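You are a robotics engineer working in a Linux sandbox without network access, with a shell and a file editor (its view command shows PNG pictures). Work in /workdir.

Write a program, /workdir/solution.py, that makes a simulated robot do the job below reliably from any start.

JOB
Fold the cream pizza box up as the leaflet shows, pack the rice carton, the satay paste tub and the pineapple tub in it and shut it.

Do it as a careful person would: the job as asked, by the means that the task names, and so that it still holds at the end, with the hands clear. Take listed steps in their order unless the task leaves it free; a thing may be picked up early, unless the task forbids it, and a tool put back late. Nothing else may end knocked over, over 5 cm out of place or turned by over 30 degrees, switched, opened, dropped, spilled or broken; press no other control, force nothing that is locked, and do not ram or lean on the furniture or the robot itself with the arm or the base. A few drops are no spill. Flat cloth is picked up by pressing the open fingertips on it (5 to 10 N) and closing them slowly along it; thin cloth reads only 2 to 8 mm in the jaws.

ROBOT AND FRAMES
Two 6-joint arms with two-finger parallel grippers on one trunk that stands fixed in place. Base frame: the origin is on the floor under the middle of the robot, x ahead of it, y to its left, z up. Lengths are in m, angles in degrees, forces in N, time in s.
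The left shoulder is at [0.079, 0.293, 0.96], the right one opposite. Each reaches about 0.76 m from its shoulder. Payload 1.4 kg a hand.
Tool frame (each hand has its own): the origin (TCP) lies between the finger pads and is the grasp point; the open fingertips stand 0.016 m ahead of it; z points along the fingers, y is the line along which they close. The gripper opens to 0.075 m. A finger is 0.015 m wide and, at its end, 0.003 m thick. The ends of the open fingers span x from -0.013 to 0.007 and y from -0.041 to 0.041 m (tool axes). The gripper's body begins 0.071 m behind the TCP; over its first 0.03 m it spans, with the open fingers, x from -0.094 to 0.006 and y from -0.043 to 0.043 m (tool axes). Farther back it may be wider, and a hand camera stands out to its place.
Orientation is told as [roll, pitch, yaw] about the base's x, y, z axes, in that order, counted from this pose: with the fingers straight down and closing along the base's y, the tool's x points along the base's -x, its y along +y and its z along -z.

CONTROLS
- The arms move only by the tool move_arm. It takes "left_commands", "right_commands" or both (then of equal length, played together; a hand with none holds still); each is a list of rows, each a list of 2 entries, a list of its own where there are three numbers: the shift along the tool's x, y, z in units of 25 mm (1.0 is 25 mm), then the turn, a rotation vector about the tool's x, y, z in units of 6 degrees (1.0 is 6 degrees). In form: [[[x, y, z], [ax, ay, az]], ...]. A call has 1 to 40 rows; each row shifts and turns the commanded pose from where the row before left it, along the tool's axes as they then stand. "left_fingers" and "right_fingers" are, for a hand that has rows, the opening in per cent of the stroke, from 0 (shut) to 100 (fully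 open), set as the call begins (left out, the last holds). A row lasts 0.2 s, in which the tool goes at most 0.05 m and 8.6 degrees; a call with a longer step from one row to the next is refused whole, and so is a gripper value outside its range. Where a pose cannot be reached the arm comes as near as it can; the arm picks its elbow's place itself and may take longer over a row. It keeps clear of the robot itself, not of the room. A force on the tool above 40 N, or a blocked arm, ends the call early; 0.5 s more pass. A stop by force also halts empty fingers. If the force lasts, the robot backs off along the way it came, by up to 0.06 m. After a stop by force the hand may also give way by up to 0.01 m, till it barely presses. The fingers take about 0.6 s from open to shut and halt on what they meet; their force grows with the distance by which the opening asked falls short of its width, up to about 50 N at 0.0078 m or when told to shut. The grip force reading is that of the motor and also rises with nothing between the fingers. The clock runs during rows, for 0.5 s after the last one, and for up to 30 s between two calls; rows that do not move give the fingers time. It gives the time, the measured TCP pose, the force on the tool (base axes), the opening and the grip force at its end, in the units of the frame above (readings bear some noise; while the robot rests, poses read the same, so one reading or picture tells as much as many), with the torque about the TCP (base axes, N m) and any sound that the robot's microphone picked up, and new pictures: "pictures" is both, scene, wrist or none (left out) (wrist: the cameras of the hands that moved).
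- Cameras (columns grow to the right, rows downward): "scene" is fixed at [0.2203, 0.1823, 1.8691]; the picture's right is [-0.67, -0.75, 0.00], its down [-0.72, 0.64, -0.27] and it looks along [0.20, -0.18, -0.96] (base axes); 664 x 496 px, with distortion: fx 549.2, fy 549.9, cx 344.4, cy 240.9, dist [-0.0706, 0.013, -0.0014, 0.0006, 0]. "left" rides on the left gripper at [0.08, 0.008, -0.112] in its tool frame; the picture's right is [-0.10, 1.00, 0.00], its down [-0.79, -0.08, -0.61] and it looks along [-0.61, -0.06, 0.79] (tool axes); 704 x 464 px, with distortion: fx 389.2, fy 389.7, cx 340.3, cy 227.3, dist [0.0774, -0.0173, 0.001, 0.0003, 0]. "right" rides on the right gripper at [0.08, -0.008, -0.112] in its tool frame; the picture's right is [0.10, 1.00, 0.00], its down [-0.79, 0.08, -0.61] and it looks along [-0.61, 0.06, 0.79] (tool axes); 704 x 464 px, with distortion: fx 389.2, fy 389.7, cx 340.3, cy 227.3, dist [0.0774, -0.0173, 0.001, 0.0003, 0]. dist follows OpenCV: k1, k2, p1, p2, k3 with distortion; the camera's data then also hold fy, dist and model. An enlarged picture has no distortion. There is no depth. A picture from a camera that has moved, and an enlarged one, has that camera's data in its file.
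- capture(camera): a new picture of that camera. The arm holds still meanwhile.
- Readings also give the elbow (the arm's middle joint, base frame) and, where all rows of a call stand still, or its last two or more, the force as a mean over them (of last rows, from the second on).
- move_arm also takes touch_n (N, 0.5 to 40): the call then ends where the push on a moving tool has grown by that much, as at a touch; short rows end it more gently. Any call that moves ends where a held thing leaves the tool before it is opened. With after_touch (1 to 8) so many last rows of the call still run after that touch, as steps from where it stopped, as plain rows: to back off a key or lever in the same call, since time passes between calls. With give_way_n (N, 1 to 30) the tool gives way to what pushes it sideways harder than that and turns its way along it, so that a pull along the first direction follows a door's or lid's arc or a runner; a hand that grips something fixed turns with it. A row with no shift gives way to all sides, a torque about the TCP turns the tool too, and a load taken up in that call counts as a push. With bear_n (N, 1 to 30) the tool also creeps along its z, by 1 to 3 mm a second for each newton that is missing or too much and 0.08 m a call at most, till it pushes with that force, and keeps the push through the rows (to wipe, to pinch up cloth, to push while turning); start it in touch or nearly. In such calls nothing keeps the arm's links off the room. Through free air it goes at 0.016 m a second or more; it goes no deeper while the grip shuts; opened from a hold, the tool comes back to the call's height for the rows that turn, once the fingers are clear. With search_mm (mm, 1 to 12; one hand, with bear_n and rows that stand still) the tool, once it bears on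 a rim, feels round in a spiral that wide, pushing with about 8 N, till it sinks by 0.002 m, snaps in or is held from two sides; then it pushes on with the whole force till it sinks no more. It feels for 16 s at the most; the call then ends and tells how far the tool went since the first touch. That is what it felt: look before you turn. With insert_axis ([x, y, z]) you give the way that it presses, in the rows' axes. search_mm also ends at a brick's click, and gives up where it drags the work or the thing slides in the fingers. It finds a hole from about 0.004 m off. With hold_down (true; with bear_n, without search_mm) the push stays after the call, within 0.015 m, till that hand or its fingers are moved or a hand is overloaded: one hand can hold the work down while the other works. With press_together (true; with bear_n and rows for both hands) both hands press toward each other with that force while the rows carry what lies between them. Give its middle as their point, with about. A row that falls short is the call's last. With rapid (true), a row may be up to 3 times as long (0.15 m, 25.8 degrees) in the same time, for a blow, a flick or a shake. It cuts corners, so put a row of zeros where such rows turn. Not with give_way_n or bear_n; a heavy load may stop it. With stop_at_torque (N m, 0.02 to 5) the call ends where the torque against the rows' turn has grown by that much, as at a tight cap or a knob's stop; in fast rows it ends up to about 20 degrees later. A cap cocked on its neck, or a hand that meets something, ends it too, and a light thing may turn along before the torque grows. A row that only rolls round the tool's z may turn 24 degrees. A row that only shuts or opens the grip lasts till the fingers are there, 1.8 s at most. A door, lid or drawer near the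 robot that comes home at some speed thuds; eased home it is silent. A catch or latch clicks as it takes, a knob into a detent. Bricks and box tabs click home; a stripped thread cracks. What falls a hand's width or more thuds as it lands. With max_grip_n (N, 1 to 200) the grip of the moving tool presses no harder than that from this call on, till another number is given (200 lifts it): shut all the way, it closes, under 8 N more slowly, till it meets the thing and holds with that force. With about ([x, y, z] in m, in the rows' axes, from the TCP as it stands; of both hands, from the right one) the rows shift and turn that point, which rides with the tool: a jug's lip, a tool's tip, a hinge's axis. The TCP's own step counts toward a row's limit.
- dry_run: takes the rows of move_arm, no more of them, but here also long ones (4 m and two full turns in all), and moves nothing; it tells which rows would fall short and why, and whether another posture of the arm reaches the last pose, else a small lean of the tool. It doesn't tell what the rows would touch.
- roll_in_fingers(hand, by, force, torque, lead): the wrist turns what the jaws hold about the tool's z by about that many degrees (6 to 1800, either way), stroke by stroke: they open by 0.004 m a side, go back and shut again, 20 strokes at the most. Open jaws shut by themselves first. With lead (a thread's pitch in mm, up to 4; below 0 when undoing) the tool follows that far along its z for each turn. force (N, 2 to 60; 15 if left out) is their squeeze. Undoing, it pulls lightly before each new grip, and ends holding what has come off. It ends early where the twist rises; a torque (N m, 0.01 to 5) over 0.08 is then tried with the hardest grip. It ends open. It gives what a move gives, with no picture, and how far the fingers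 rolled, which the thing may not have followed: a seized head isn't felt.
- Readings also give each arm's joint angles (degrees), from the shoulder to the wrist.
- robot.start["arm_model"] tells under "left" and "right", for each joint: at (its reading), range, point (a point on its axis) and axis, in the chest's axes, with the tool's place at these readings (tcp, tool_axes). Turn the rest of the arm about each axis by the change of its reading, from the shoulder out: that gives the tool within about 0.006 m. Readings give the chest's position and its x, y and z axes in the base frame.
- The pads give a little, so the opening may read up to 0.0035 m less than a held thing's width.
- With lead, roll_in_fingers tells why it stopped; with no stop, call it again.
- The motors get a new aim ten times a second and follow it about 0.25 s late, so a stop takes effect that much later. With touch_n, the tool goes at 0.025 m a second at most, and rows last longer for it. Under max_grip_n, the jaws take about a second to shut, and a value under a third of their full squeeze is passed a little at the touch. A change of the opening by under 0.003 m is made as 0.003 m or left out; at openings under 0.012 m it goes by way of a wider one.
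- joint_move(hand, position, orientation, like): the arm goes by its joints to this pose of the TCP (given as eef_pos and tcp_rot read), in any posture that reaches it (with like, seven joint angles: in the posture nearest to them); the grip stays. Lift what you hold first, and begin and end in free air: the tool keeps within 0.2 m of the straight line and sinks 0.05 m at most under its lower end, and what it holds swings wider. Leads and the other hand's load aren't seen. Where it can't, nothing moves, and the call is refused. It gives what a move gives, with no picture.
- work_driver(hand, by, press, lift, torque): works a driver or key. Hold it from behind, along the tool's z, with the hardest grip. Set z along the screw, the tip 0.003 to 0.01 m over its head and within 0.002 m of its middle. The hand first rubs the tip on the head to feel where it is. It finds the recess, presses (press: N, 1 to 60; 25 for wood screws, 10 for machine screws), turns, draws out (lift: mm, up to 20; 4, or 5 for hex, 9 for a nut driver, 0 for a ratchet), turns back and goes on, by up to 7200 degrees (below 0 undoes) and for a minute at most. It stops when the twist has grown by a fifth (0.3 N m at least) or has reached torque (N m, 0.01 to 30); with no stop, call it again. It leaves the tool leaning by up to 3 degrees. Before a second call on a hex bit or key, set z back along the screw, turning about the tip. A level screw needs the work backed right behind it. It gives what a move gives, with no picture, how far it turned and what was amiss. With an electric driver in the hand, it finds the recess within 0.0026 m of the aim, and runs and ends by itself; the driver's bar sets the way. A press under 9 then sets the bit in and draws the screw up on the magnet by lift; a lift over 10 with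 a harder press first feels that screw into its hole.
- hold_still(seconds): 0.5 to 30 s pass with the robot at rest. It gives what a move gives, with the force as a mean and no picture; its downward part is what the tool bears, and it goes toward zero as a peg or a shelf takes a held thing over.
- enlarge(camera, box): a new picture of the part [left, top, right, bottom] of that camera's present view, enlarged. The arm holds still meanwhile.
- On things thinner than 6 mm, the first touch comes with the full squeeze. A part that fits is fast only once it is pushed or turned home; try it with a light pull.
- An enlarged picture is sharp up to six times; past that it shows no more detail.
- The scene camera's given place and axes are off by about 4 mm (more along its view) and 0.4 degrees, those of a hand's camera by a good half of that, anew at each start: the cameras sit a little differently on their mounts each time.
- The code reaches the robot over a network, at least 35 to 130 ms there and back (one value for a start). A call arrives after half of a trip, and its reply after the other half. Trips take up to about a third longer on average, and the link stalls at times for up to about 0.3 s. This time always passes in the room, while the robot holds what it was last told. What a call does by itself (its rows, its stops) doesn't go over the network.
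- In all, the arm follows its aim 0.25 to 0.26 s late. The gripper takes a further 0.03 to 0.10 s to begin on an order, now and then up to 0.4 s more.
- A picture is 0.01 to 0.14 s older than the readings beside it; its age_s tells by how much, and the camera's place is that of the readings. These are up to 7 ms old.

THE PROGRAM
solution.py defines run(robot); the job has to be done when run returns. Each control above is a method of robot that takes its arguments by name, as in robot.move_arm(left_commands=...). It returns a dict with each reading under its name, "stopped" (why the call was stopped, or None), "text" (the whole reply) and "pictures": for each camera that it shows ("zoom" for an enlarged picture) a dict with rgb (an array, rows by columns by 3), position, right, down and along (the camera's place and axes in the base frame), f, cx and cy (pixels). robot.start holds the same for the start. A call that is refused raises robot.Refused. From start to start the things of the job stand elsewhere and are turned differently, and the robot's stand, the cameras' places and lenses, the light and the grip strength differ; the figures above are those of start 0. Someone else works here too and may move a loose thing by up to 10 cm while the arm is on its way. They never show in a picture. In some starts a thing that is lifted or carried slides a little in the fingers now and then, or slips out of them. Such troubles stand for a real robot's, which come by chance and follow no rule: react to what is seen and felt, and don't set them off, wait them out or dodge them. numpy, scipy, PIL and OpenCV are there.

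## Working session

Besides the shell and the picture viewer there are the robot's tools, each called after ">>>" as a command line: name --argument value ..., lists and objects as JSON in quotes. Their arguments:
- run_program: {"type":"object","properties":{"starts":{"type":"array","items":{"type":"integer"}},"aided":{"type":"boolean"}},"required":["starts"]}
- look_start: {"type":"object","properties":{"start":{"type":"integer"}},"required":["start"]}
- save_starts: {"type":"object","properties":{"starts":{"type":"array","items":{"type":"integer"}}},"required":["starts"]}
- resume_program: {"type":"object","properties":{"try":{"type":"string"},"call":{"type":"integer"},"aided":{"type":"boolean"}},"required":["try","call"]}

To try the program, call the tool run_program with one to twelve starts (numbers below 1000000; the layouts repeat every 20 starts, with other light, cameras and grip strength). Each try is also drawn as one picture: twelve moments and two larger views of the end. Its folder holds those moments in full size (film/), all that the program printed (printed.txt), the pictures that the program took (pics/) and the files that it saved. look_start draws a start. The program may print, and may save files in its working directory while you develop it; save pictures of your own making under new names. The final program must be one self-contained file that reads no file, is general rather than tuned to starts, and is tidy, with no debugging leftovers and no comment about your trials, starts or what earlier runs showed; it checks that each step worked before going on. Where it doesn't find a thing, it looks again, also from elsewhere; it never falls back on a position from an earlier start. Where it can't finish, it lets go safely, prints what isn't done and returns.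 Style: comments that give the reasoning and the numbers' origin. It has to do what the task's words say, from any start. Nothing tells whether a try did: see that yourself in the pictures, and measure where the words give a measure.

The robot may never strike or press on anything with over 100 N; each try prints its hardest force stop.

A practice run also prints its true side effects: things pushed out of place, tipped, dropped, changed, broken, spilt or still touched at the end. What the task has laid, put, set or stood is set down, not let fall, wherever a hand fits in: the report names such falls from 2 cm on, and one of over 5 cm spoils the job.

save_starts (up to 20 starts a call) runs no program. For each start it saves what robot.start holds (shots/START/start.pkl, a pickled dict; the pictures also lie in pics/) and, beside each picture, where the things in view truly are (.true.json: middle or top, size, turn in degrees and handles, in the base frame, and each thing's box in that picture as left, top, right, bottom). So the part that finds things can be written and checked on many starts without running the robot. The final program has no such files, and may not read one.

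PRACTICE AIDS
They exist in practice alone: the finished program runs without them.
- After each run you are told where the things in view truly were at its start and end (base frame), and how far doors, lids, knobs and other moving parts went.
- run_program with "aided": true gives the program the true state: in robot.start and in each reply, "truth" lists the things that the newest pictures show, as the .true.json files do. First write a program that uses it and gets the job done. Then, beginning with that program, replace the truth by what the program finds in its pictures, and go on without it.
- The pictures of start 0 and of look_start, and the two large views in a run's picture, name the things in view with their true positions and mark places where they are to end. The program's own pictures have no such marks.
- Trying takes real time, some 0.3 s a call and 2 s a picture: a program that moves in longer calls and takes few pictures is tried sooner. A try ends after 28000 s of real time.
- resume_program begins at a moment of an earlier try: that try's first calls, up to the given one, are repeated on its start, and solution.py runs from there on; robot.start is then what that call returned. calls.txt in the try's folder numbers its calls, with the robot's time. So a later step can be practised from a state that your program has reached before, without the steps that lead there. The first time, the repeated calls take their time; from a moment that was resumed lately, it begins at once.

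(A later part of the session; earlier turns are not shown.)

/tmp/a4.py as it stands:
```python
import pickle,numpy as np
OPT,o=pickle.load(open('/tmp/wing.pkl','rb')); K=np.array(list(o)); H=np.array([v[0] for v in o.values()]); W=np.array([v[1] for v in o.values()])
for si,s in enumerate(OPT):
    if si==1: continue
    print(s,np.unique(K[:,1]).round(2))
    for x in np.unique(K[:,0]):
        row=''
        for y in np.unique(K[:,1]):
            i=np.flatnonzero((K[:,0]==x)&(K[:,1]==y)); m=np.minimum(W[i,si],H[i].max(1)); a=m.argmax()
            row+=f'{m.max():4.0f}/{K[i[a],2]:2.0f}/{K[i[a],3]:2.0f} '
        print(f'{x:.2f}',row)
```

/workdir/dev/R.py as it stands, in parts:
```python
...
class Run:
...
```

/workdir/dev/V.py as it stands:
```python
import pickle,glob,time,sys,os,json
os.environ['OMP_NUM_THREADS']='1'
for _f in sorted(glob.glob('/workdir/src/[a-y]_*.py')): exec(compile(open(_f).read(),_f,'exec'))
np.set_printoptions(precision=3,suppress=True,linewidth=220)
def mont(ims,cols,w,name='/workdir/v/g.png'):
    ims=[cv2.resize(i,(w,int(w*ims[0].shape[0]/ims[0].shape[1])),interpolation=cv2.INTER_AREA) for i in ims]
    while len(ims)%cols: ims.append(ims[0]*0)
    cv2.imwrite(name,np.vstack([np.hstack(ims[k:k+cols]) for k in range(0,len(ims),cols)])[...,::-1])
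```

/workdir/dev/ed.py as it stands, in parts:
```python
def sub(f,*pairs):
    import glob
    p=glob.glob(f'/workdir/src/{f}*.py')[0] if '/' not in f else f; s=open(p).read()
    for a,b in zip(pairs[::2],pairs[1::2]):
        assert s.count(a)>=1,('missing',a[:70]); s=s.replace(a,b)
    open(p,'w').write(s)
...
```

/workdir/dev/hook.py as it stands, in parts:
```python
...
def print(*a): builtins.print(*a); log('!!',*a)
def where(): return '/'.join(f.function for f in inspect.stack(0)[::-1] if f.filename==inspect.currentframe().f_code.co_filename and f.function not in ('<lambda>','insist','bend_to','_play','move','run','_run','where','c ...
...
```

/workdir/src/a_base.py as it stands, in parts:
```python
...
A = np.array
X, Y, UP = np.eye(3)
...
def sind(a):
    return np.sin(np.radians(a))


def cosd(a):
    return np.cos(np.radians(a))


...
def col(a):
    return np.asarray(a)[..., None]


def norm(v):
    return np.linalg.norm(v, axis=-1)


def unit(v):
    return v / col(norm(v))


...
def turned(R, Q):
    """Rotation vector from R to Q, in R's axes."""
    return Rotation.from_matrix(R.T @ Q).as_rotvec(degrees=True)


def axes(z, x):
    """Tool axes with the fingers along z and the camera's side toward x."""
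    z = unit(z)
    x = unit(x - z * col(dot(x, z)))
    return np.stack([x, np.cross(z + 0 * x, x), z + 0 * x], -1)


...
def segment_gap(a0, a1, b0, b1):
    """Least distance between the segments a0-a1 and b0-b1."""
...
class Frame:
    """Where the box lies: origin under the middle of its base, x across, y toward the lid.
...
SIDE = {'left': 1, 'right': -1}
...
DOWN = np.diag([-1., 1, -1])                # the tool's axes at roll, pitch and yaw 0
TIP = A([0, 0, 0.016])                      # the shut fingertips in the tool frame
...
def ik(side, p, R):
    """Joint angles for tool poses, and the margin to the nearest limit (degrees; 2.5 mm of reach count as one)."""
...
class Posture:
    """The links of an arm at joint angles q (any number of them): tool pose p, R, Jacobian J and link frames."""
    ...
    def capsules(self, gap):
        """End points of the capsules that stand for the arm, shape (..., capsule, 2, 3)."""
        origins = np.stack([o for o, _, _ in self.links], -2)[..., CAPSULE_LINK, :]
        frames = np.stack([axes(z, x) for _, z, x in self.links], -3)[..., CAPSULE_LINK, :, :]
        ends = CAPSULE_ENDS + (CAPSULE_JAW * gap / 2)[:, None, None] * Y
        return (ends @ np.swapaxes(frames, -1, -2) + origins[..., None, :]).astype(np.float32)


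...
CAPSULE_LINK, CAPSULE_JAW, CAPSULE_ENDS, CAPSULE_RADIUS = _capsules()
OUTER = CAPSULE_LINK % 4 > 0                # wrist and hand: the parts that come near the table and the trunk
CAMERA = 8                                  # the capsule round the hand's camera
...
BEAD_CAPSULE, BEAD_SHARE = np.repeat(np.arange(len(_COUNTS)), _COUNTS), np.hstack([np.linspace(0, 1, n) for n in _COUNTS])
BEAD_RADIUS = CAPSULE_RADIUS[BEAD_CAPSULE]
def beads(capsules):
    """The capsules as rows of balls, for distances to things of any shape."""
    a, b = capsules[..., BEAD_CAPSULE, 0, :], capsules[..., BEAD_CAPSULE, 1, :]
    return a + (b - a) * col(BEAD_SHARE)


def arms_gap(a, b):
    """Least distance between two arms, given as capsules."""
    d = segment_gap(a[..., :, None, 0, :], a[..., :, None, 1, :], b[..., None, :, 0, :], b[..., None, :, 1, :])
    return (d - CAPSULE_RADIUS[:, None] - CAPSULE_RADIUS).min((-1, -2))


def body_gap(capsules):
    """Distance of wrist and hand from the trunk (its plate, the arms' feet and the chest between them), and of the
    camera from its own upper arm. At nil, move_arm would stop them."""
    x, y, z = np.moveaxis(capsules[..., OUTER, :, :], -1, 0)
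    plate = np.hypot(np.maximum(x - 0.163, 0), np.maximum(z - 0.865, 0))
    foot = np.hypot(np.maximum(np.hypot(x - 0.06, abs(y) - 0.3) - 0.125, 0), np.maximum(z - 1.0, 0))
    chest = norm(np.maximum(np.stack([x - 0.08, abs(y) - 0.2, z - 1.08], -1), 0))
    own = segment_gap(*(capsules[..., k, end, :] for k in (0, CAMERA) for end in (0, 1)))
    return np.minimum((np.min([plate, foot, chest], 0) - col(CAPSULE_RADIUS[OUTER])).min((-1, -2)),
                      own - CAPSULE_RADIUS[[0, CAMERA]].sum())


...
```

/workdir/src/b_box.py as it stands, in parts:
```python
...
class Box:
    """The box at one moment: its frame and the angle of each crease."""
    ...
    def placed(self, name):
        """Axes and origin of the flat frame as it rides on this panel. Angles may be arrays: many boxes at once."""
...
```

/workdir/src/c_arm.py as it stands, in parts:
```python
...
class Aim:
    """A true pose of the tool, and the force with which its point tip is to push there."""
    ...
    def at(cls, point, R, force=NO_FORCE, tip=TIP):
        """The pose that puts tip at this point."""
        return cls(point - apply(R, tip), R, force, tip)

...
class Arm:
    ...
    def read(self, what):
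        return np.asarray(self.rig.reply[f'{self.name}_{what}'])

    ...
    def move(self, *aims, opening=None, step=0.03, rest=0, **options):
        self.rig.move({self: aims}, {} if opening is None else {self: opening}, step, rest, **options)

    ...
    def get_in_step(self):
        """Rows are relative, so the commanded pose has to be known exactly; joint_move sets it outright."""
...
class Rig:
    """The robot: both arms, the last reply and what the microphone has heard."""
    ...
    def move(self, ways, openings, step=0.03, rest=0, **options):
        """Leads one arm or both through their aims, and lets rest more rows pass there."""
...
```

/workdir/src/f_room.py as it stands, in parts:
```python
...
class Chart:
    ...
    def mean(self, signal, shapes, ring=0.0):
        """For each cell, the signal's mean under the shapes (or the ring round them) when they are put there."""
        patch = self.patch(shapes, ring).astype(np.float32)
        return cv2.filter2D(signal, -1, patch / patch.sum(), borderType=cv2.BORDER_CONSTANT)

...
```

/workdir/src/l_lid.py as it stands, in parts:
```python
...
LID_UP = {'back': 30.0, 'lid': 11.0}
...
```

```bash
cd /workdir; cat > /tmp/a5.py <<'E'
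exec(open('/workdir/dev/R.py').read())
TRAY={n:90 for n in ('side-','side+','front','top','inner','front ear-','front ear+','back ear-','back ear+')}
np.set_printoptions(precision=0,suppress=True)
def parts(capsules):
    x, y, z = np.moveaxis(capsules[..., OUTER, :, :], -1, 0)
    plate = np.hypot(np.maximum(x - 0.163, 0), np.maximum(z - 0.865, 0))
    foot = np.hypot(np.maximum(np.hypot(x - 0.06, abs(y) - 0.3) - 0.125, 0), np.maximum(z - 1.0, 0))
    chest = norm(np.maximum(np.stack([x - 0.08, abs(y) - 0.2, z - 1.08], -1), 0))
    own = segment_gap(*(capsules[..., k, end, :] for k in (0, CAMERA) for end in (0, 1)))
    return 1000*A([(v-col(CAPSULE_RADIUS[OUTER])).min((-1,-2)) for v in (plate,foot,chest)]+[own - CAPSULE_RADIUS[[0, CAMERA]].sum()]).T
for g,lean in (((.36,.06,35,30),5),((.36,.06,35,20),30),((.36,.06,55,15),30),((.40,.06,45,25),30)):
    box=Box(Frame(*g),{**TRAY,**LID_UP}); s=-1
    across, along, normal = np.moveaxis(box.placed('lid')[0], -1, 0); angles=np.arange(0,170,28.)
    wing = s * across * cosd(angles)[:, None] + normal * sind(angles)[:, None]
    R = axes(-along * cosd(lean) - wing * sind(lean), -wing); P = box.at('lid', (s * 77, 264.5, 1.5)) + 0.029 * wing
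    q,m=ik(1,P-R@TIP,R); c=Posture(1,q).capsules(.01); print(g,lean); print(np.c_[angles,m,q,parts(c),1000*c[:,5,0]])
E
python3 /tmp/a5.py
```

```text
(0.36, 0.06, 35, 30) 5
[[   0.   22.   72.  -22.  120.   66.  100.  -73.  128.   73.   -3.  185.  118.  118. 1162.]
 [  28.   20.   67.  -14.  111.   68.   98.  -50.  134.   86.   24.  149.  149.   91. 1175.]
 [  56.   18.   59.   -8.  103.   70.   94.  -30.  140.  104.   79.  112.  189.   83. 1185.]
 [  84.   17.   50.   -4.   99.   71.   89.  -11.  146.   97.   85.   87.  230.   95. 1190.]
 [ 112.   17.   41.   -4.   99.   71.   85.    8.  151.   98.   68.   85.  262.  124. 1188.]
 [ 140.   18.   32.   -7.  104.   70.   80.   28.  151.  104.   62.  107.  276.  163. 1180.]
 [ 168.   20.   25.  -12.  111.   68.   77.   48.  146.   85.   70.  144.  271.  204. 1168.]]
(0.36, 0.06, 35, 20) 30
[[   0.   24.   99.  -16.  136.   64.  131.  -37.   81.    3.  -33.   80.   33.  118. 1071.]
 [  28.   19.   84.   -9.  122.   69.  119.  -26.   90.   40.   -4.   76.   85.   75. 1107.]
 [  56.   15.   68.   -4.  111.   73.  107.  -17.   98.   65.   49.   70.  156.   64. 1135.]
 [  84.   12.   52.    0.  104.   76.   93.   -8.  104.   83.   72.   64.  228.   86. 1147.]
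 [ 112.   11.   36.    2.  104.   77.   80.   -0.  109.   83.   78.   60.  284.  137. 1142.]
 [ 140.   12.   21.    2.  109.   76.   67.    9.  107.   70.   81.   60.  312.  205. 1120.]
 [ 168.   16.    6.   -1.  119.   72.   55.   18.  101.   46.   81.   63.  305.  273. 1087.]]
(0.36, 0.06, 55, 15) 30
[[   0.   17.  100.   13.  115.   71.  131.   -8.   55.   55.  -33.   59.   10.   18. 1042.]
 [  28.   14.   88.   12.  107.   74.  120.    2.   66.   61.  -33.   62.   71.   -2. 1083.]
 [  56.   15.   75.    7.  104.   73.  108.   11.   71.   63.   -3.   72.  139.   13. 1115.]
 [  84.   19.   60.    1.  108.   69.   94.   20.   75.   63.    3.   84.  198.   59. 1130.]
 [ 112.   25.   45.   -8.  117.   63.   80.   29.   75.   60.    6.   94.  234.  126. 1124.]
 [ 140.   33.   30.  -17.  130.   55.   66.   40.   70.   39.    7.  100.  239.  198. 1098.]
 [ 168.   29.   15.  -29.  146.   47.   54.   54.   63.    3.    4.  102.  212.  259. 1060.]]
(0.4, 0.06, 45, 25) 30
[[   0.   21.   84.   -0.  116.   67.  128.  -44.  105.   82.  -11.  126.   89.   39. 1098.]
 [  28.   10.   73.   10.   98.   78.  117.  -27.  124.  114.   52.  102.  150.    4. 1128.]
 [  56.    3.   61.   16.   85.   85.  105.  -13.  135.  135.  103.   80.  223.    3. 1151.]
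 [  84.   -0.   49.   19.   79.   88.   93.   -1.  143.  138.  119.   68.  291.   37. 1162.]
 [ 112.    2.   36.   17.   82.   86.   80.   10.  149.  136.  123.   75.  337.   98. 1158.]
 [ 140.    8.   24.   12.   93.   80.   68.   23.  147.  123.  124.   96.  352.  170. 1139.]
 [ 168.   18.   13.    3.  110.   70.   57.   39.  140.   95.  121.  121.  331.  238. 1111.]]
```

```bash
cd /workdir; cat > /tmp/x_chest.py <<'E'
def run(robot):
    rig=Rig(robot); rng=np.random.default_rng(1); out=[]; arm=rig.left
    TRAY={n:90 for n in ('side-','side+','front','top','inner','front ear-','front ear+','back ear-','back ear+')}
    for a in rig.arms: a.get_in_step()
    rig.right.move(Aim(A([.28,-.5,.95]),DOWN)); arm.move(Aim(A([.33,.2,.97]),DOWN),opening=.03,rest=3); n=0
    while n<300:
        box=Box(Frame(.3,rng.uniform(-.04,.22),rng.uniform(15,75),rng.uniform(0,30)),{**TRAY,**LID_UP}); s=-1 if n%3 else 1; lean=rng.uniform(5,35); a=rng.uniform(0,60) if s<0 else rng.uniform(130,168)
        across, along, normal = box.placed('lid')[0].T
        wing = s * across * cosd(a) + normal * sind(a); R = axes(-along * cosd(lean) - wing * sind(lean), -wing); end = box.at('lid', (s * 77, 264.5, 1.5)) + 0.029 * wing-R@TIP
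        d=unit(X+UP*rng.choice([0,0,.5])-Y*rng.choice([0,0,.5])); P=end+d*col(np.arange(.2,-.05,-.006))
        q,m=ik(1,P,R+np.zeros((len(P),3,3))); g=body_gap(Posture(1,q).capsules(.03)); k=np.argmax(g<.03)
        if g[0]<.035 or m[:k+1].min()<2: continue
        last=k+1
        while last<min(len(P),k+26) and m[last]>1: last+=1
        if g[k:last].min()>-.015: continue
        way=[(P[0],R)]+[(p,R) for p in P[k:last]]; q0=ik(1,*arm.command)[0]; M=Posture(1,np.linspace(q0,q[0],8)[1:-1]); way=list(zip(M.p,M.R))+way
        rows=[[((b-a)@Q/.025).tolist(),(turned(Q,S)/6).tolist()] for (a,Q),(b,S) in zip([arm.command]+way,way)]
        try: r=robot.dry_run(left_commands=rows)
        except robot.Refused as e: continue
        n+=1; out.append((way,r['text']))
    pickle.dump(out,open('dry.pkl','wb'))
E
dev/mk extra=/tmp/x_chest.py; ls runs | tail -3; ls runs/078_start0 runs/078_start0/film | head -30
```

```text
2640 lines
076_start0
077_start0
078_start0
runs/078_start0:
calls.txt
film
film.png
log.txt
pics
printed.txt
rec.pkl
solution.py

runs/078_start0/film:
00_685s.png
01_733s.png
02_747s.png
03_784s.png
04_799s.png
05_885s.png
06_942s.png
07_953s.png
08_966s.png
09_971s.png
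10_977s.png
11_1032s.png
```

>>> run_program --starts '[0]' --aided true

```text
start 0: the program ran to its end; ended at 42 s after 304 calls; force stops 0; side effects: none; picture: runs/079_start0/film.png
truly, at the start (base frame, m): cream pizza box middle [0.525, 0.201, 0.742], turned 5.0 degrees; rice carton middle [0.539, -0.101, 0.764], turned -34.0 degrees; cream pizza box inside top [0.525, 0.203, 0.743], turned 5.0 degrees; satay paste tub middle [0.441, -0.244, 0.765], turned -34.0 degrees; pineapple tub middle [0.489, -0.174, 0.765], turned -34.0 degrees; cream pizza box left side middle [0.422, 0.191, 0.742], turned to -0.0 degrees (shut 90.0, open 0.0); cream pizza box left front ear middle [0.432, 0.08, 0.742], turned to 0.0 degrees (shut 90.0, open 0.0); cream pizza box left back ear middle [0.412, 0.3, 0.742], turned to -0.0 degrees (shut 90.0, open 0.0); cream pizza box front wall middle [0.535, 0.092, 0.742], turned to -0.0 degrees (shut 90.0, open 0.0); cream pizza box back wall middle [0.515, 0.31, 0.742], turned to -0.0 degrees (shut 90.0, open 0.0); cream pizza box wall top middle [0.538, 0.066, 0.742], turned to 0.0 degrees (shut 90.0, open 0.0); cream pizza box left lid wing middle [0.411, 0.408, 0.741], turned to 0.0 degrees (shut 90.0, open 0.0); cream pizza box inner wall middle [0.54, 0.041, 0.742], turned to 0.0 degrees (shut 90.0, open 0.0); cream pizza box lid middle [0.506, 0.413, 0.741], turned to 0.0 degrees (shut 90.0, open 0.0); cream pizza box right side middle [0.629, 0.211, 0.742], turned to -0.0 degrees (shut 90.0, open 0.0); cream pizza box right front ear middle [0.639, 0.099, 0.742], turned to 0.0 degrees (shut 90.0, open 0.0)
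truly, at the end (base frame, m): cream pizza box middle [0.525, 0.201, 0.742], turned 5.0 degrees; rice carton middle [0.539, -0.101, 0.764], turned -34.0 degrees; cream pizza box inside top [0.525, 0.203, 0.743], turned 5.0 degrees; satay paste tub middle [0.441, -0.244, 0.765], turned -34.0 degrees; pineapple tub middle [0.489, -0.174, 0.765], turned -34.0 degrees; cream pizza box left side middle [0.422, 0.191, 0.742], turned to -0.0 degrees (shut 90.0, open 0.0); cream pizza box left back ear middle [0.412, 0.3, 0.742], turned to -0.0 degrees (shut 90.0, open 0.0); cream pizza box left front ear middle [0.432, 0.08, 0.742], turned to 0.0 degrees (shut 90.0, open 0.0); cream pizza box back wall middle [0.515, 0.31, 0.742], turned to -0.0 degrees (shut 90.0, open 0.0); cream pizza box left lid wing middle [0.411, 0.408, 0.741], turned to 0.0 degrees (shut 90.0, open 0.0); cream pizza box front wall middle [0.535, 0.092, 0.742], turned to -0.0 degrees (shut 90.0, open 0.0); cream pizza box wall top middle [0.538, 0.066, 0.742], turned to 0.0 degrees (shut 90.0, open 0.0); cream pizza box inner wall middle [0.54, 0.041, 0.742], turned to 0.0 degrees (shut 90.0, open 0.0); cream pizza box lid middle [0.506, 0.413, 0.741], turned to 0.0 degrees (shut 90.0, open 0.0); cream pizza box right side middle [0.629, 0.211, 0.742], turned to -0.0 degrees (shut 90.0, open 0.0); cream pizza box right back ear middle [0.619, 0.319, 0.742], turned to -0.0 degrees (shut 90.0, open 0.0)
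truly, parts that move: cream pizza box left side turns from 90 (shut) to 0 (open) degrees: -0 at the start, -0 to -0 on the way, -0 at the end; cream pizza box left front ear turns from 90 (shut) to 0 (open) degrees: 0 at the start, 0 to 0 on the way, 0 at the end; cream pizza box left back ear turns from 90 (shut) to 0 (open) degrees: -0 at the start, -0 to -0 on the way, -0 at the end; cream pizza box front wall turns from 90 (shut) to 0 (open) degrees: -0 at the start, -0 to -0 on the way, -0 at the end; cream pizza box back wall turns from 90 (shut) to 0 (open) degrees: -0 at the start, -0 to -0 on the way, -0 at the end; cream pizza box wall top turns from 90 (shut) to 0 (open) degrees: 0 at the start, 0 to 0 on the way, 0 at the end; cream pizza box left lid wing turns from 90 (shut) to 0 (open) degrees: 0 at the start, 0 to 0 on the way, 0 at the end; cream pizza box inner wall turns from 90 (shut) to 0 (open) degrees: 0 at the start, 0 to 0 on the way, 0 at the end
```

```bash
cd /workdir; cat > /tmp/a6.py <<'E'
exec(open('/workdir/dev/R.py').read())
import collections
out=pickle.load(open('/workdir/runs/079_start0/dry.pkl','rb'))
def parts(capsules):
    x, y, z = np.moveaxis(capsules[..., OUTER, :, :], -1, 0)
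    plate = np.hypot(np.maximum(x - 0.163, 0), np.maximum(z - 0.865, 0))
    foot = np.hypot(np.maximum(np.hypot(x - 0.06, abs(y) - 0.3) - 0.125, 0), np.maximum(z - 1.0, 0))
    chest = norm(np.maximum(np.stack([x - 0.08, abs(y) - 0.2, z - 1.08], -1), 0))
    own = segment_gap(*(capsules[..., k, end, :] for k in (0, CAMERA) for end in (0, 1)))
    return 1000*A([(v-col(CAPSULE_RADIUS[OUTER])).min((-1,-2)) for v in (plate,foot,chest)]+[own - CAPSULE_RADIUS[[0, CAMERA]].sum()]).T
print(collections.Counter(re.sub(r'[\d.]+','N',t)[:150] for w,t in out).most_common(8))
free=[];hit=[]
for way,t in out:
    q,m=ik(1,A([p for p,R in way]),A([R for p,R in way])); C=Posture(1,q).capsules(.03); g=parts(C)
    mm=re.search(r'row (\d+)',t); k=int(mm.group(1))-1 if mm else len(way)
    free+= [np.r_[g[j],C[j,4].ravel()] for j in range(7,k)]
    if mm and k>7 and 'joint' not in t[:300]: hit.append(np.r_[g[k],1000*C[k,4].ravel(),q[k]])
free=A(free); np.set_printoptions(precision=0,suppress=True); print(len(free),free[:,:4].min(0),np.percentile(free[:,:4],1,axis=0)); print(len(hit)); print(A(hit)[:25])
E
python3 /tmp/a6.py
```

```text
[('every row is in reach', 116), ("left hand would fall short: row N, N, N, N, N, N (row N: the arm would meet the robot's body; short by N m and N degrees; no clear posture reaches the", 37), ("left hand would fall short: row N, N, N, N, N (row N: the arm would meet the robot's body; short by N m and N degrees; no clear posture reaches the la", 32), ("left hand would fall short: row N, N, N, N (row N: the arm would meet the robot's body; short by N m and N degrees; no clear posture reaches the last ", 25), ("left hand would fall short: row N, N, N (row N: the arm would meet the robot's body; short by N m and N degrees; no clear posture reaches the last pos",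 22), ("left hand would fall short: row N, N (row N: the arm would meet the robot's body; short by N m and N degrees; no clear posture reaches the last pose f", 14), ("left hand would fall short: row N, N, N, N, N, N, N (row N: the arm would meet the robot's body; short by N m and N degrees; no clear posture reaches ", 14), ("left hand would fall short: row N, N, N, N, N, N, N, N (row N: the arm would meet the robot's body; short by N m and N degrees; no clear posture reach", 13)]
6241 [ -2. -33. -33. -12.] [  6. -30. -33.  -2.]
184
[[  34.   -0.   -4.   -4.  130.   46. 1049.  109.  121. 1066.   75.  -11.  134.   69.  122.   18.]
 [  78.   -2.   -3.   15.   79.  192. 1158.   66.  265. 1127.   80.  -61.  139.   79.  107.  -18.]
 [  94.   28.  -28.   56.    4.   29. 1147.   20.  107. 1139.  102.  -17.  121.   69.  112.  -17.]
 [  90.   75.  -30.   58.   15.  -48. 1121.   25.   30. 1133.   97.    4.  104.   80.  113.   15.]
 [  32.  -30.   64.   96.  175.  339. 1072.  109.  317. 1033.  -19.  -68.  162.   56.   69. -100.]
 [  47.   31.  -33.   59.   22.  -52. 1056.   31.   25. 1078.   96.    9.  112.   74.  120.   22.]
 [  71.   32.  -30.   24.   10.   18. 1106.   24.   97. 1109.  100.  -11.  124.   69.  120.    5.]
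 [  11.  -12.  -30.   -6.   96.   78. 1056.   83.  156. 1044.   81.  -26.  149.   48.  122.   -9.]
 [  24.  -22.    0.    5.  146.  160. 1089.  108.  222. 1056.   58.  -51.  155.   51.  112.  -17.]
 [  52.   43.  -33.   56.   15.  -30. 1052.   26.   48. 1065.   98.    4.  120.   65.  126.  -11.]
 [  36.   20.  -33.   53.    9.  -32. 1044.   21.   46. 1055.   99.    4.  122.   60.  126.   -6.]
 [   9.  -33.  -20.   37.  112.  153. 1010.   86.  226.  988.   71.  -47.  169.   41.  132.  -32.]
 [  29.   35.  -33.   51.   17.  -67.  993.   25.    4. 1029.   97.   21.  111.   75.  127.   11.]
 [  76.   59.  -30.   61.   17.  -41. 1106.   27.   38. 1111.   97.    1.  112.   69.  119.   -3.]
 [  67.  -19.   41.  118.  158.  241. 1099.  100.  276. 1057.   31.  -70.  157.   60.  106.  -89.]
 [  24.  -12.  -33.    3.   70.  129. 1111.   66.  197. 1069.   86.  -50.  153.   44.  103.  -18.]
 [  99.   92.  -28.   79.   15.  -51. 1138.   25.   28. 1138.   97.    2.  105.   73.  114.  -14.]
 [  42.   22.  -33.   56.    9.  -38. 1070.   21.   41. 1075.   99.    3.  119.   61.  122.    0.]
 [  50.   43.  -33.   72.   13.  -50. 1073.   23.   30. 1075.   98.    5.  117.   60.  124.  -10.]
 [  37.   -7.  -23.  -16.  105.   79. 1026.   90.  155. 1046.   78.  -17.  144.   67.  128.   -2.]
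 [  39.   22.  -33.   57.    4.  -19. 1052.   18.   59. 1056.  100.    0.  126.   56.  128.  -13.]
 [  42.   29.  -33.   38.   24.  -39. 1030.   32.   36. 1058.   96.   10.  117.   73.  122.   10.]
 [   6.  -12.  -33.   27.    8.   10. 1047.   22.   88. 1038.  100.   -7.  137.   42.  126.   -2.]
 [  21.   -4.  -33.   44.    5.    6. 1039.   20.   85. 1037.  101.   -5.  135.   47.  129.  -15.]
 [  33.  -16.  -33.  -11.   69.   93. 1053.   66.  173. 1056.   87.  -29.  147.   63.  126.   -6.]]
```

View /workdir/runs/078_start0/film/11_1032s.png

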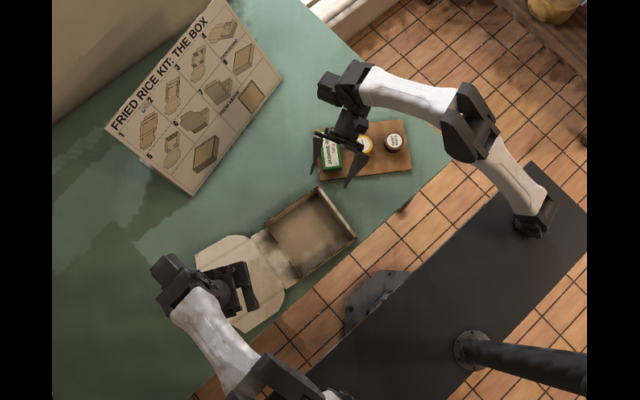

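```bash
cd /workdir; cat > /tmp/a6.py <<'E'
exec(open('/workdir/dev/R.py').read())
from scipy.optimize import minimize
out=pickle.load(open('/workdir/runs/079_start0/dry.pkl','rb'))
F=[];Hh=[];Q=[]
for way,t in out:
    q,m=ik(1,A([p for p,R in way]),A([R for p,R in way])); C=Posture(1,q).capsules(.03)
    mm=re.search(r'row (\d+)',t); k=int(mm.group(1))-1 if mm else len(way)
    F+=list(C[7:k])
    if mm and k>7 and 'joint' not in t[:300]: Hh.append(C[k-1:k+1].mean(0)); Q.append(q[k])
F=A(F);Hh=A(Hh);Q=A(Q)
def parts(C,p):
    B=beads(C)[...,OUTER[BEAD_CAPSULE],:]; x,y,z=np.moveaxis(B,-1,0); r=BEAD_RADIUS[OUTER[BEAD_CAPSULE]]
    plate = np.hypot(np.maximum(x - 0.163, 0), np.maximum(z - 0.865, 0))
    foot = np.hypot(np.hypot(x - 0.06, abs(y) - 0.3) - p[0], np.maximum(z - p[1], 0))*np.where((np.hypot(x - 0.06, abs(y) - 0.3)<p[0])&(z<p[1]),-1,1)
    foot = np.where((z>p[1])&(np.hypot(x - 0.06, abs(y) - 0.3)<p[0]),z-p[1],foot)
    mast=np.hypot(x-p[2],y)-p[3]
    own = segment_gap(*(C[..., k, end, :] for k in (0, CAMERA) for end in (0, 1)))-CAPSULE_RADIUS[[0, CAMERA]].sum()
    return 1000*A([(v-r).min(-1) for v in (plate,foot,mast)]+[own]).T
np.set_printoptions(precision=0,suppress=True)
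for p in ([.125,1.0,-.06,.04],[.1,1.0,-.06,.05],[.09,1.0,-.05,.05],[.08,1.02,-.04,.04]):
    f=parts(F,p); h=parts(Hh,p); print(p,'free min',f.min(0),np.percentile(f,.5,axis=0),'hits unexplained',(h.min(1)>5).sum(),'by',np.bincount(h.argmin(1)),np.percentile(h.min(1),[5,50,90,97]))
p=[.1,1.0,-.06,.05]; h=parts(Hh,p)
for k in range(4):
    i=np.flatnonzero(h.argmin(1)==k); print(k,np.percentile(h[i,k],[0,10,50,90,100]) if len(i) else '')
i=np.flatnonzero(h.min(1)>8); print(np.c_[h[i],Q[i],1000*Hh[i,CAMERA].mean(1),1000*Hh[i,4,0]][:24])
E
python3 /tmp/a6.py
```

```text
[0.125, 1.0, -0.06, 0.04] free min [ -2. -90. -12. -12.] [  1. -77.   0.  -5.] hits unexplained 45 by [ 3 93 83  5] [-84.  -8.  11.  13.]
[0.1, 1.0, -0.06, 0.05] free min [ -2. -65. -22. -12.] [  1. -52. -10.  -5.] hits unexplained 2 by [ 2 82 88 12] [-59. -13.   1.   3.]
[0.09, 1.0, -0.05, 0.05] free min [ -2. -55. -26. -12.] [  1. -42. -18.  -5.] hits unexplained 0 by [ 1 75 91 17] [-49. -20.  -7.  -4.]
[0.08, 1.02, -0.04, 0.04] free min [ -2. -51. -25. -12.] [  1. -39. -17.  -5.] hits unexplained 0 by [ 1 80 90 13] [-45. -22.  -7.  -6.]
0 [-2. -2. -2. -2. -2.]
1 [-66. -60. -44. -13.  -4.]
2 [-22. -15.  -4.   3.   6.]
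3 [-12. -11.  -6.  -2.  -2.]
[]
```

```bash
cd /workdir; cat >> /tmp/a6.py <<'E'
print('----')
def P2(C,p):
    x,y,z=np.moveaxis(C[...,OUTER,:,:],-1,0); r=col(CAPSULE_RADIUS[OUTER])
    plate = np.hypot(np.maximum(x - 0.163, 0), np.maximum(z - 0.865, 0))
    a,b=np.hypot(x - 0.06, abs(y) - 0.3) - p[0], z-p[1]
    foot = np.hypot(np.maximum(a,0),np.maximum(b,0))+np.minimum(np.maximum(a,b),0)
    mast=np.hypot(x-p[2],y)-p[3]
    own = segment_gap(*(C[..., k, end, :] for k in (0, CAMERA) for end in (0, 1)))-CAPSULE_RADIUS[[0, CAMERA]].sum()+p[4]
    return 1000*A([(v-r).min((-1,-2)) for v in (plate,foot,mast)]+[own]).T
Fn=F[P2(F,[.125,1.02,-.06,.06,0]).min(1)<5]; print(len(Fn))
def loss(p): return np.maximum(-P2(Fn,p).min(1),0).sum()*.3+np.maximum(P2(Hh,p).min(1),0).sum()*3
best=min((minimize(loss,x0,method='Nelder-Mead',options=dict(maxfev=400)) for x0 in ([.06,1.0,-.06,.045,0.001],[.1,.95,-.04,.03,.003],[.04,1.03,-.07,.05,.002])),key=lambda r:r.fun)
p=best.x; print(p*1000,best.fun); f=P2(F,p); h=P2(Hh,p); print(f.min(0),np.percentile(f,.5,axis=0),np.bincount(h.argmin(1)))
for k in range(4):
    i=np.flatnonzero(h.argmin(1)==k); print(k,np.percentile(h[i,k],[0,10,50,90,100]) if len(i) else '')
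i=np.flatnonzero(h.argmin(1)==1); print(np.c_[h[i],Q[i],1000*Hh[i,CAMERA].mean(1),1000*Hh[i,4,0]][:12])
E
python3 /tmp/a6.py | sed -n '/----/,$p'; ls runs/*/dry.pkl
```

```text
----
3258
[ 59. 990. -39.  32.   2.] 693.4769799665314
[ -2. -15. -18. -11.] [ 3. -5. -9. -4.] [ 2 57 90 35]
0 [-2. -2.  0.  2.  3.]
1 [-17. -13.  -5.   2.   7.]
2 [-21. -17.  -5.   1.  11.]
3 [-13. -11.  -5.   2.   3.]
[[  80.   -4.  165.   23.   80.  -61.  139.   79.  107.  -18.  105.  369. 1047.   85.  193. 1160.]
 [  32.    0.  266.   99.  -19.  -68.  162.   56.   69. -100.  149.  441.  965.  179.  338. 1072.]
 [  12.  -10.   94.   -2.   81.  -26.  149.   48.  122.   -9.  110.  280.  991.  100.   78. 1057.]
 [  26.  -12.  184.    9.   58.  -51.  155.   51.  112.  -17.  108.  333.  975.  150.  161. 1090.]
 [   9.  -11.  152.   41.   71.  -47.  169.   41.  132.  -32.  135.  352.  968.  116.  153. 1011.]
 [  67.   -2.  241.  121.   31.  -70.  157.   60.  106.  -89.  185.  394. 1050.  162.  243. 1099.]
 [  24.  -12.   91.    7.   86.  -50.  153.   44.  103.  -18.  117.  279.  969.   75.  129. 1112.]
 [  15.  -10.   80.   -2.   87.  -36.  152.   33.  115.   -8.  103.  247.  957.   76.   88. 1095.]
 [  39.   -4.   85.    2.   82.  -28.  141.   47.  119.    2.   90.  243.  995.   97.   63. 1109.]
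 [  42.  -11.  163.   23.   67.  -46.  154.   70.  128.  -21.  110.  364. 1037.  126.  157. 1057.]
 [  22.    0.   84.    6.   89.  -33.  153.   56.  128.  -13.  117.  305. 1008.   68.  103. 1047.]
 [  21.   -5.   34.    2.   94.  -23.  142.   44.  119.    9.   63.  227.  977.   48.   48. 1091.]]
runs/024_start14/dry.pkl
runs/025_start14/dry.pkl
runs/031_start14/dry.pkl
runs/063_start13/dry.pkl
runs/064_start13/dry.pkl
runs/079_start0/dry.pkl
```

```bash
cd /workdir; cat > /tmp/a7.py <<'E'
exec(open('/workdir/dev/R.py').read())
out=[(1,.03,*o) for o in pickle.load(open('/workdir/runs/079_start0/dry.pkl','rb'))]+pickle.load(open('/workdir/runs/064_start13/dry.pkl','rb'))
F=[];Hh=[];src=[]
for n,(side,gap,way,t) in enumerate(out):
    q,m=ik(side,A([p for p,R in way]),A([R for p,R in way])); C=Posture(side,q).capsules(gap)
    mm=re.search(r'row (\d+)',t); k=int(mm.group(1))-1 if mm else len(way)
    if k<=8: continue
    F+=list(C[8:k])
    if mm and "robot's body" in t[:200]: Hh.append(C[k-1:k+1].mean(0)); src.append(n>=300)
F=A(F);Hh=A(Hh);src=A(src); print(len(F),len(Hh),src.sum())
np.set_printoptions(precision=0,suppress=True)
def P2(C,p):
    x,y,z=np.moveaxis(C[...,OUTER,:,:],-1,0); r=col(CAPSULE_RADIUS[OUTER])
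    plate = np.hypot(np.maximum(x - 0.163, 0), np.maximum(z - 0.865, 0))
    foot = np.hypot(np.maximum(np.hypot(x - 0.06, abs(y) - 0.3) - p[0],0), np.maximum(z-p[1],0))
    mast=np.hypot(x-p[2],y)-p[3]
    own = segment_gap(*(C[..., k, end, :] for k in (0, CAMERA) for end in (0, 1)))-CAPSULE_RADIUS[[0, CAMERA]].sum()+p[4]
    return 1000*A([(v-r).min((-1,-2)) for v in (plate,foot,mast)]+[own]).T
for p in ([.06,.99,-.039,.036,.002],[.07,1.0,-.04,.04,.002],[.125,1.0,-.04,.04,.002]):
    f=P2(F,p); h=P2(Hh,p); print(p,f.min(0),np.percentile(f,.5,axis=0),np.bincount(h.argmin(1)))
    for s in (0,1):
      for k in range(4):
        i=np.flatnonzero((h.argmin(1)==k)&(src==s)); len(i) and print('  ',s,k,len(i),np.percentile(h[i,k],[0,10,50,90,100]))
E
python3 /tmp/a7.py
```

```text
Traceback (most recent call last):
  File "/tmp/a7.py", line 4, in <module>
    for n,(side,gap,way,t) in enumerate(out):
          ^^^^^^^^^^^^^^^^
ValueError: not enough values to unpack (expected 4, got 3)
```

```bash
cd /workdir; python3 -c "
import pickle
for r in ('063','064'):
    o=pickle.load(open(f'runs/{r}_start13/dry.pkl','rb')); print(r,len(o),[type(x) for x in o[0]])
"; sed -i 's/064_start13/063_start13/' /tmp/a7.py; python3 /tmp/a7.py
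```

```text
063 1040 [<class 'int'>, <class 'float'>, <class 'list'>, <class 'str'>]
064 900 [<class 'int'>, <class 'numpy.ndarray'>, <class 'str'>]
21835 601 417
[0.06, 0.99, -0.039, 0.036, 0.002] [-16. -12. -22. -10.] [-12.  -0.  -6.   3.] [418  59  92  32]
   0 0 1 [3. 3. 3. 3. 3.]
   0 1 59 [-14. -12.  -3.   1.   5.]
   0 2 92 [-25. -20.  -9.  -3.   7.]
   0 3 32 [-12. -11.  -5.   2.   3.]
   1 0 417 [-17. -12.  -6.  -0.   6.]
[0.07, 1.0, -0.04, 0.04, 0.002] [-16. -24. -25. -10.] [-12.  -8.  -9.   3.] [418  68  91  24]
   0 0 1 [3. 3. 3. 3. 3.]
   0 1 68 [-27. -12.  -8.  -3.  -1.]
   0 2 91 [-28. -24. -12.  -6.   3.]
   0 3 24 [-12. -11.  -7.  -1.   0.]
   1 0 417 [-17. -12.  -6.  -0.   6.]
[0.125, 1.0, -0.04, 0.04, 0.002] [-16. -33. -25. -10.] [-12. -30.  -9.   3.] [276 213  91  21]
   0 0 1 [3. 3. 3. 3. 3.]
   0 1 71 [-33. -30. -12.  -3.  -2.]
   0 2 91 [-28. -24. -12.  -6.   3.]
   0 3 21 [-12. -11.  -8.  -2.   0.]
   1 0 275 [-17. -12.  -9.  -2.   5.]
   1 1 142 [-27. -16. -12.  -5.   3.]
```

```bash
cd /workdir; cat dev/ed.py; python3 - <<'E'
exec(open('/workdir/dev/ed.py').read())
sub('a_','''(its plate, the arms' feet and the chest between them)''','''(its plate, the arms' feet and the mast between them)''',
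'''abs(y) - 0.3) - 0.125, 0), np.maximum(z - 1.0, 0))
    chest = norm(np.maximum(np.stack([x - 0.08, abs(y) - 0.2, z - 1.08], -1), 0))''','''abs(y) - 0.3) - 0.066, 0), np.maximum(z - 0.995, 0))
    mast = np.hypot(x + 0.04, y) - 0.04''','[plate, foot, chest]','[plate, foot, mast]')
E
python3 /tmp/a3.py; sed -i '/if si==1: continue/d' /tmp/a4.py; python3 /tmp/a4.py
```

```text
def sub(f,*pairs):
    import glob
    p=glob.glob(f'/workdir/src/{f}*.py')[0] if '/' not in f else f; s=open(p).read()
    for a,b in zip(pairs[::2],pairs[1::2]):
        assert s.count(a)>=1,('missing',a[:70]); s=s.replace(a,b)
    open(p,'w').write(s)
def span(f,a,b,new):
    import glob
    p=glob.glob(f'/workdir/src/{f}*.py')[0] if '/' not in f else f; s=open(p).read(); i=s.index(a); j=s.index(b,i+1) if b else len(s)
    open(p,'w').write(s[:i]+new+s[j:])
(1, 30, 0, 168) [-0.04  0.01  0.06  0.11  0.16  0.21  0.26]
0.32   22/35/ 0   16/45/10   15/45/ 0    7/45/ 0    2/55/ 0    1/75/10    0/85/10 
0.36   24/35/ 0   21/45/ 0   15/45/ 0   11/55/ 0    7/55/ 0    3/75/10    0/75/10 
0.40   33/45/ 0   26/45/ 0   18/55/ 0   16/55/ 0    9/65/10    8/65/ 0    2/75/ 0 
0.44   37/55/10   30/55/ 0   29/55/ 0   20/65/10   19/65/ 0   10/65/ 0    1/65/ 0 
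0.48   39/55/10   33/55/ 0   30/55/ 0   24/65/ 0   13/65/ 0    2/65/ 0  -11/65/ 0 
(-1, 30, 0, 168) [-0.04  0.01  0.06  0.11  0.16  0.21  0.26]
0.32   13/15/10   12/15/20    3/ 5/30    0/55/ 0    2/ 5/10    3/ 5/10    2/ 5/10 
0.36   19/15/20   11/25/10   11/25/20    4/15/30    2/ 5/ 0    2/15/10    2/25/10 
0.40   18/25/20   21/25/20   14/35/20   13/35/20    7/55/20    4/65/20    2/35/30 
0.44   30/25/20   31/35/20   24/35/20   16/55/20   16/45/20   13/55/20    3/55/20 
0.48   34/35/20   32/35/20   31/45/20   26/45/20   18/45/20    8/45/20   -0/45/20 
(1, 5, 0, 105) [-0.04  0.01  0.06  0.11  0.16  0.21  0.26]
0.32   37/15/ 0   33/25/ 0   25/25/ 0   22/35/ 0   14/45/10   11/55/10   10/65/10 
0.36   39/25/ 0   37/25/ 0   31/35/ 0   25/35/ 0   21/45/ 0   16/55/10   15/65/10 
0.40   43/35/10   39/35/ 0   37/35/ 0   30/45/ 0   27/45/ 0   21/55/10   17/55/ 0 
0.44   46/35/10   44/45/10   39/45/10   38/45/ 0   31/55/10   23/55/ 0   10/45/ 0 
0.48   48/45/10   45/45/10   41/45/10   39/45/ 0   31/45/ 0   18/45/ 0    4/45/10 
(1, 30, 50, 168) [-0.04  0.01  0.06  0.11  0.16  0.21  0.26]
0.32   23/25/ 0   22/35/ 0   18/35/ 0   15/45/ 0    6/65/10    4/65/10    3/75/10 
0.36   28/35/ 0   24/35/ 0   24/45/ 0   18/45/ 0   17/55/ 0   11/65/ 0    6/75/10 
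0.40   35/45/ 0   31/45/ 0   24/45/ 0   25/55/ 0   19/55/ 0   19/65/ 0   12/65/ 0 
0.44   39/55/ 0   32/55/ 0   32/55/ 0   26/55/ 0   25/65/ 0   14/65/ 0    4/55/ 0 
0.48   42/55/ 0   38/55/ 0   32/55/ 0   26/55/ 0   19/55/ 0   11/55/ 0   -2/55/ 0 
(-1, 5, 0, 105) [-0.04  0.01  0.06  0.11  0.16  0.21  0.26]
0.32   28/15/20   22/25/20   15/35/20    9/45/20    4/55/20    2/15/ 0    2/25/ 0 
0.36   33/25/20   27/35/20   21/35/20   15/45/20   11/75/20   10/75/20    2/15/ 0 
0.40   37/35/20   29/35/20   26/45/20   24/55/20   20/65/20   13/65/20    6/55/20 
0.44   38/35/20   36/45/20   29/45/20   27/55/20   25/55/20   15/55/20    3/55/20 
0.48   40/45/20   40/45/20   37/45/20   29/45/20   17/45/30    7/45/30   -6/ 5/ 0 
(-1, 30, 50, 168) [-0.04  0.01  0.06  0.11  0.16  0.21  0.26]
0.32   20/15/10   17/15/10    9/25/10    6/65/10    6/65/10    4/75/10    3/85/10 
0.36   24/15/10   20/35/10   17/25/10   12/55/10   10/65/10    8/75/10    4/75/10 
0.40   31/25/10   26/25/10   20/45/10   17/35/10   14/45/10    7/75/10    5/55/20 
0.44   34/25/10   28/35/10   23/35/10   21/55/10   20/55/10   17/55/10    6/55/10 
0.48   34/25/ 0   33/35/10   30/35/10   24/45/10   23/45/10   15/45/ 0    4/45/10 
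```

```bash
cd /workdir; cat dev/mv.py; cat > /tmp/a8.py <<'E'
exec(open('/workdir/dev/R.py').read())
r=Run('078_start0'); np.set_printoptions(precision=0,suppress=True)
M=[x for x in r.recs if x['kind']=='move']
for i,m in enumerate(M):
    if m['call'] in (602,625,647):
        n=len(m['poses']['left']); C={h:Posture(SIDE[h],ik(SIDE[h],A([p for p,R in m['poses'][h]]),A([R for p,R in m['poses'][h]]))[0]).capsules(0) for h in SIDE}
        print(m['call'],m['text'][:160]); print(' cmd-cmd',1000*arms_gap(C['left'],C['right']))
        for lab,mm in (('before',M[i-1]),('after',m)):
            N={h:Posture(SIDE[h],mm['arms'][h]['q']).capsules(0) for h in SIDE}
            print(' ',lab,'act-act',1000*arms_gap(N['left'],N['right']),'Lcmd-Ract',1000*arms_gap(C['left'],N['right']))
        a,b=C['left'][2],C['right'][2]
        d = segment_gap(a[:, None, 0, :], a[:, None, 1, :], b[None, :, 0, :], b[None, :, 1, :])- CAPSULE_RADIUS[:, None] - CAPSULE_RADIUS; print(np.unravel_index(d.argmin(),d.shape),m['arms']['left']['q'],m['arms']['right']['q'])
E
python3 /tmp/a8.py
```

```text
exec(open('/workdir/dev/R.py').read())
import sys
np.set_printoptions(precision=1,suppress=True,linewidth=200)
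r=Run(sys.argv[1]); a,b=int(sys.argv[2]),int(sys.argv[3])
B=unplain([v for v in r.recs if v['kind']=='view' and v['call']<=a and v['truth']][-1]['truth']); F=B.frame
for m in r.recs:
    if m['kind']=='move' and a<=m['call']<=b:
        for n in m['poses']:
            d=m['arms'][n]; R=m['poses'][n][-1][1]
            print(m['call'],m['tag'].split('/',2)[-1][-30:],n[0],len(m['poses'][n]),'aim',F.local(d['aim']),'now',F.local(d['now']),'F',d['force']@F.R,'ft',d['ft']@F.R,'gap',round(float(d['gap'])*1000),'z',(R[:,2]@F.R*10).round(1),'x',(R[:,0]@F.R*10).round(1))Traceback (most recent call last):
  File "/tmp/a8.py", line 6, in <module>
    n=len(m['poses']['left']); C={h:Posture(SIDE[h],ik(SIDE[h],A([p for p,R in m['poses'][h]]),A([R for p,R in m['poses'][h]]))[0]).capsules(0) for h in SIDE}
                                                                               ~~~~~~~~~~^^^
KeyError: 'right'
```

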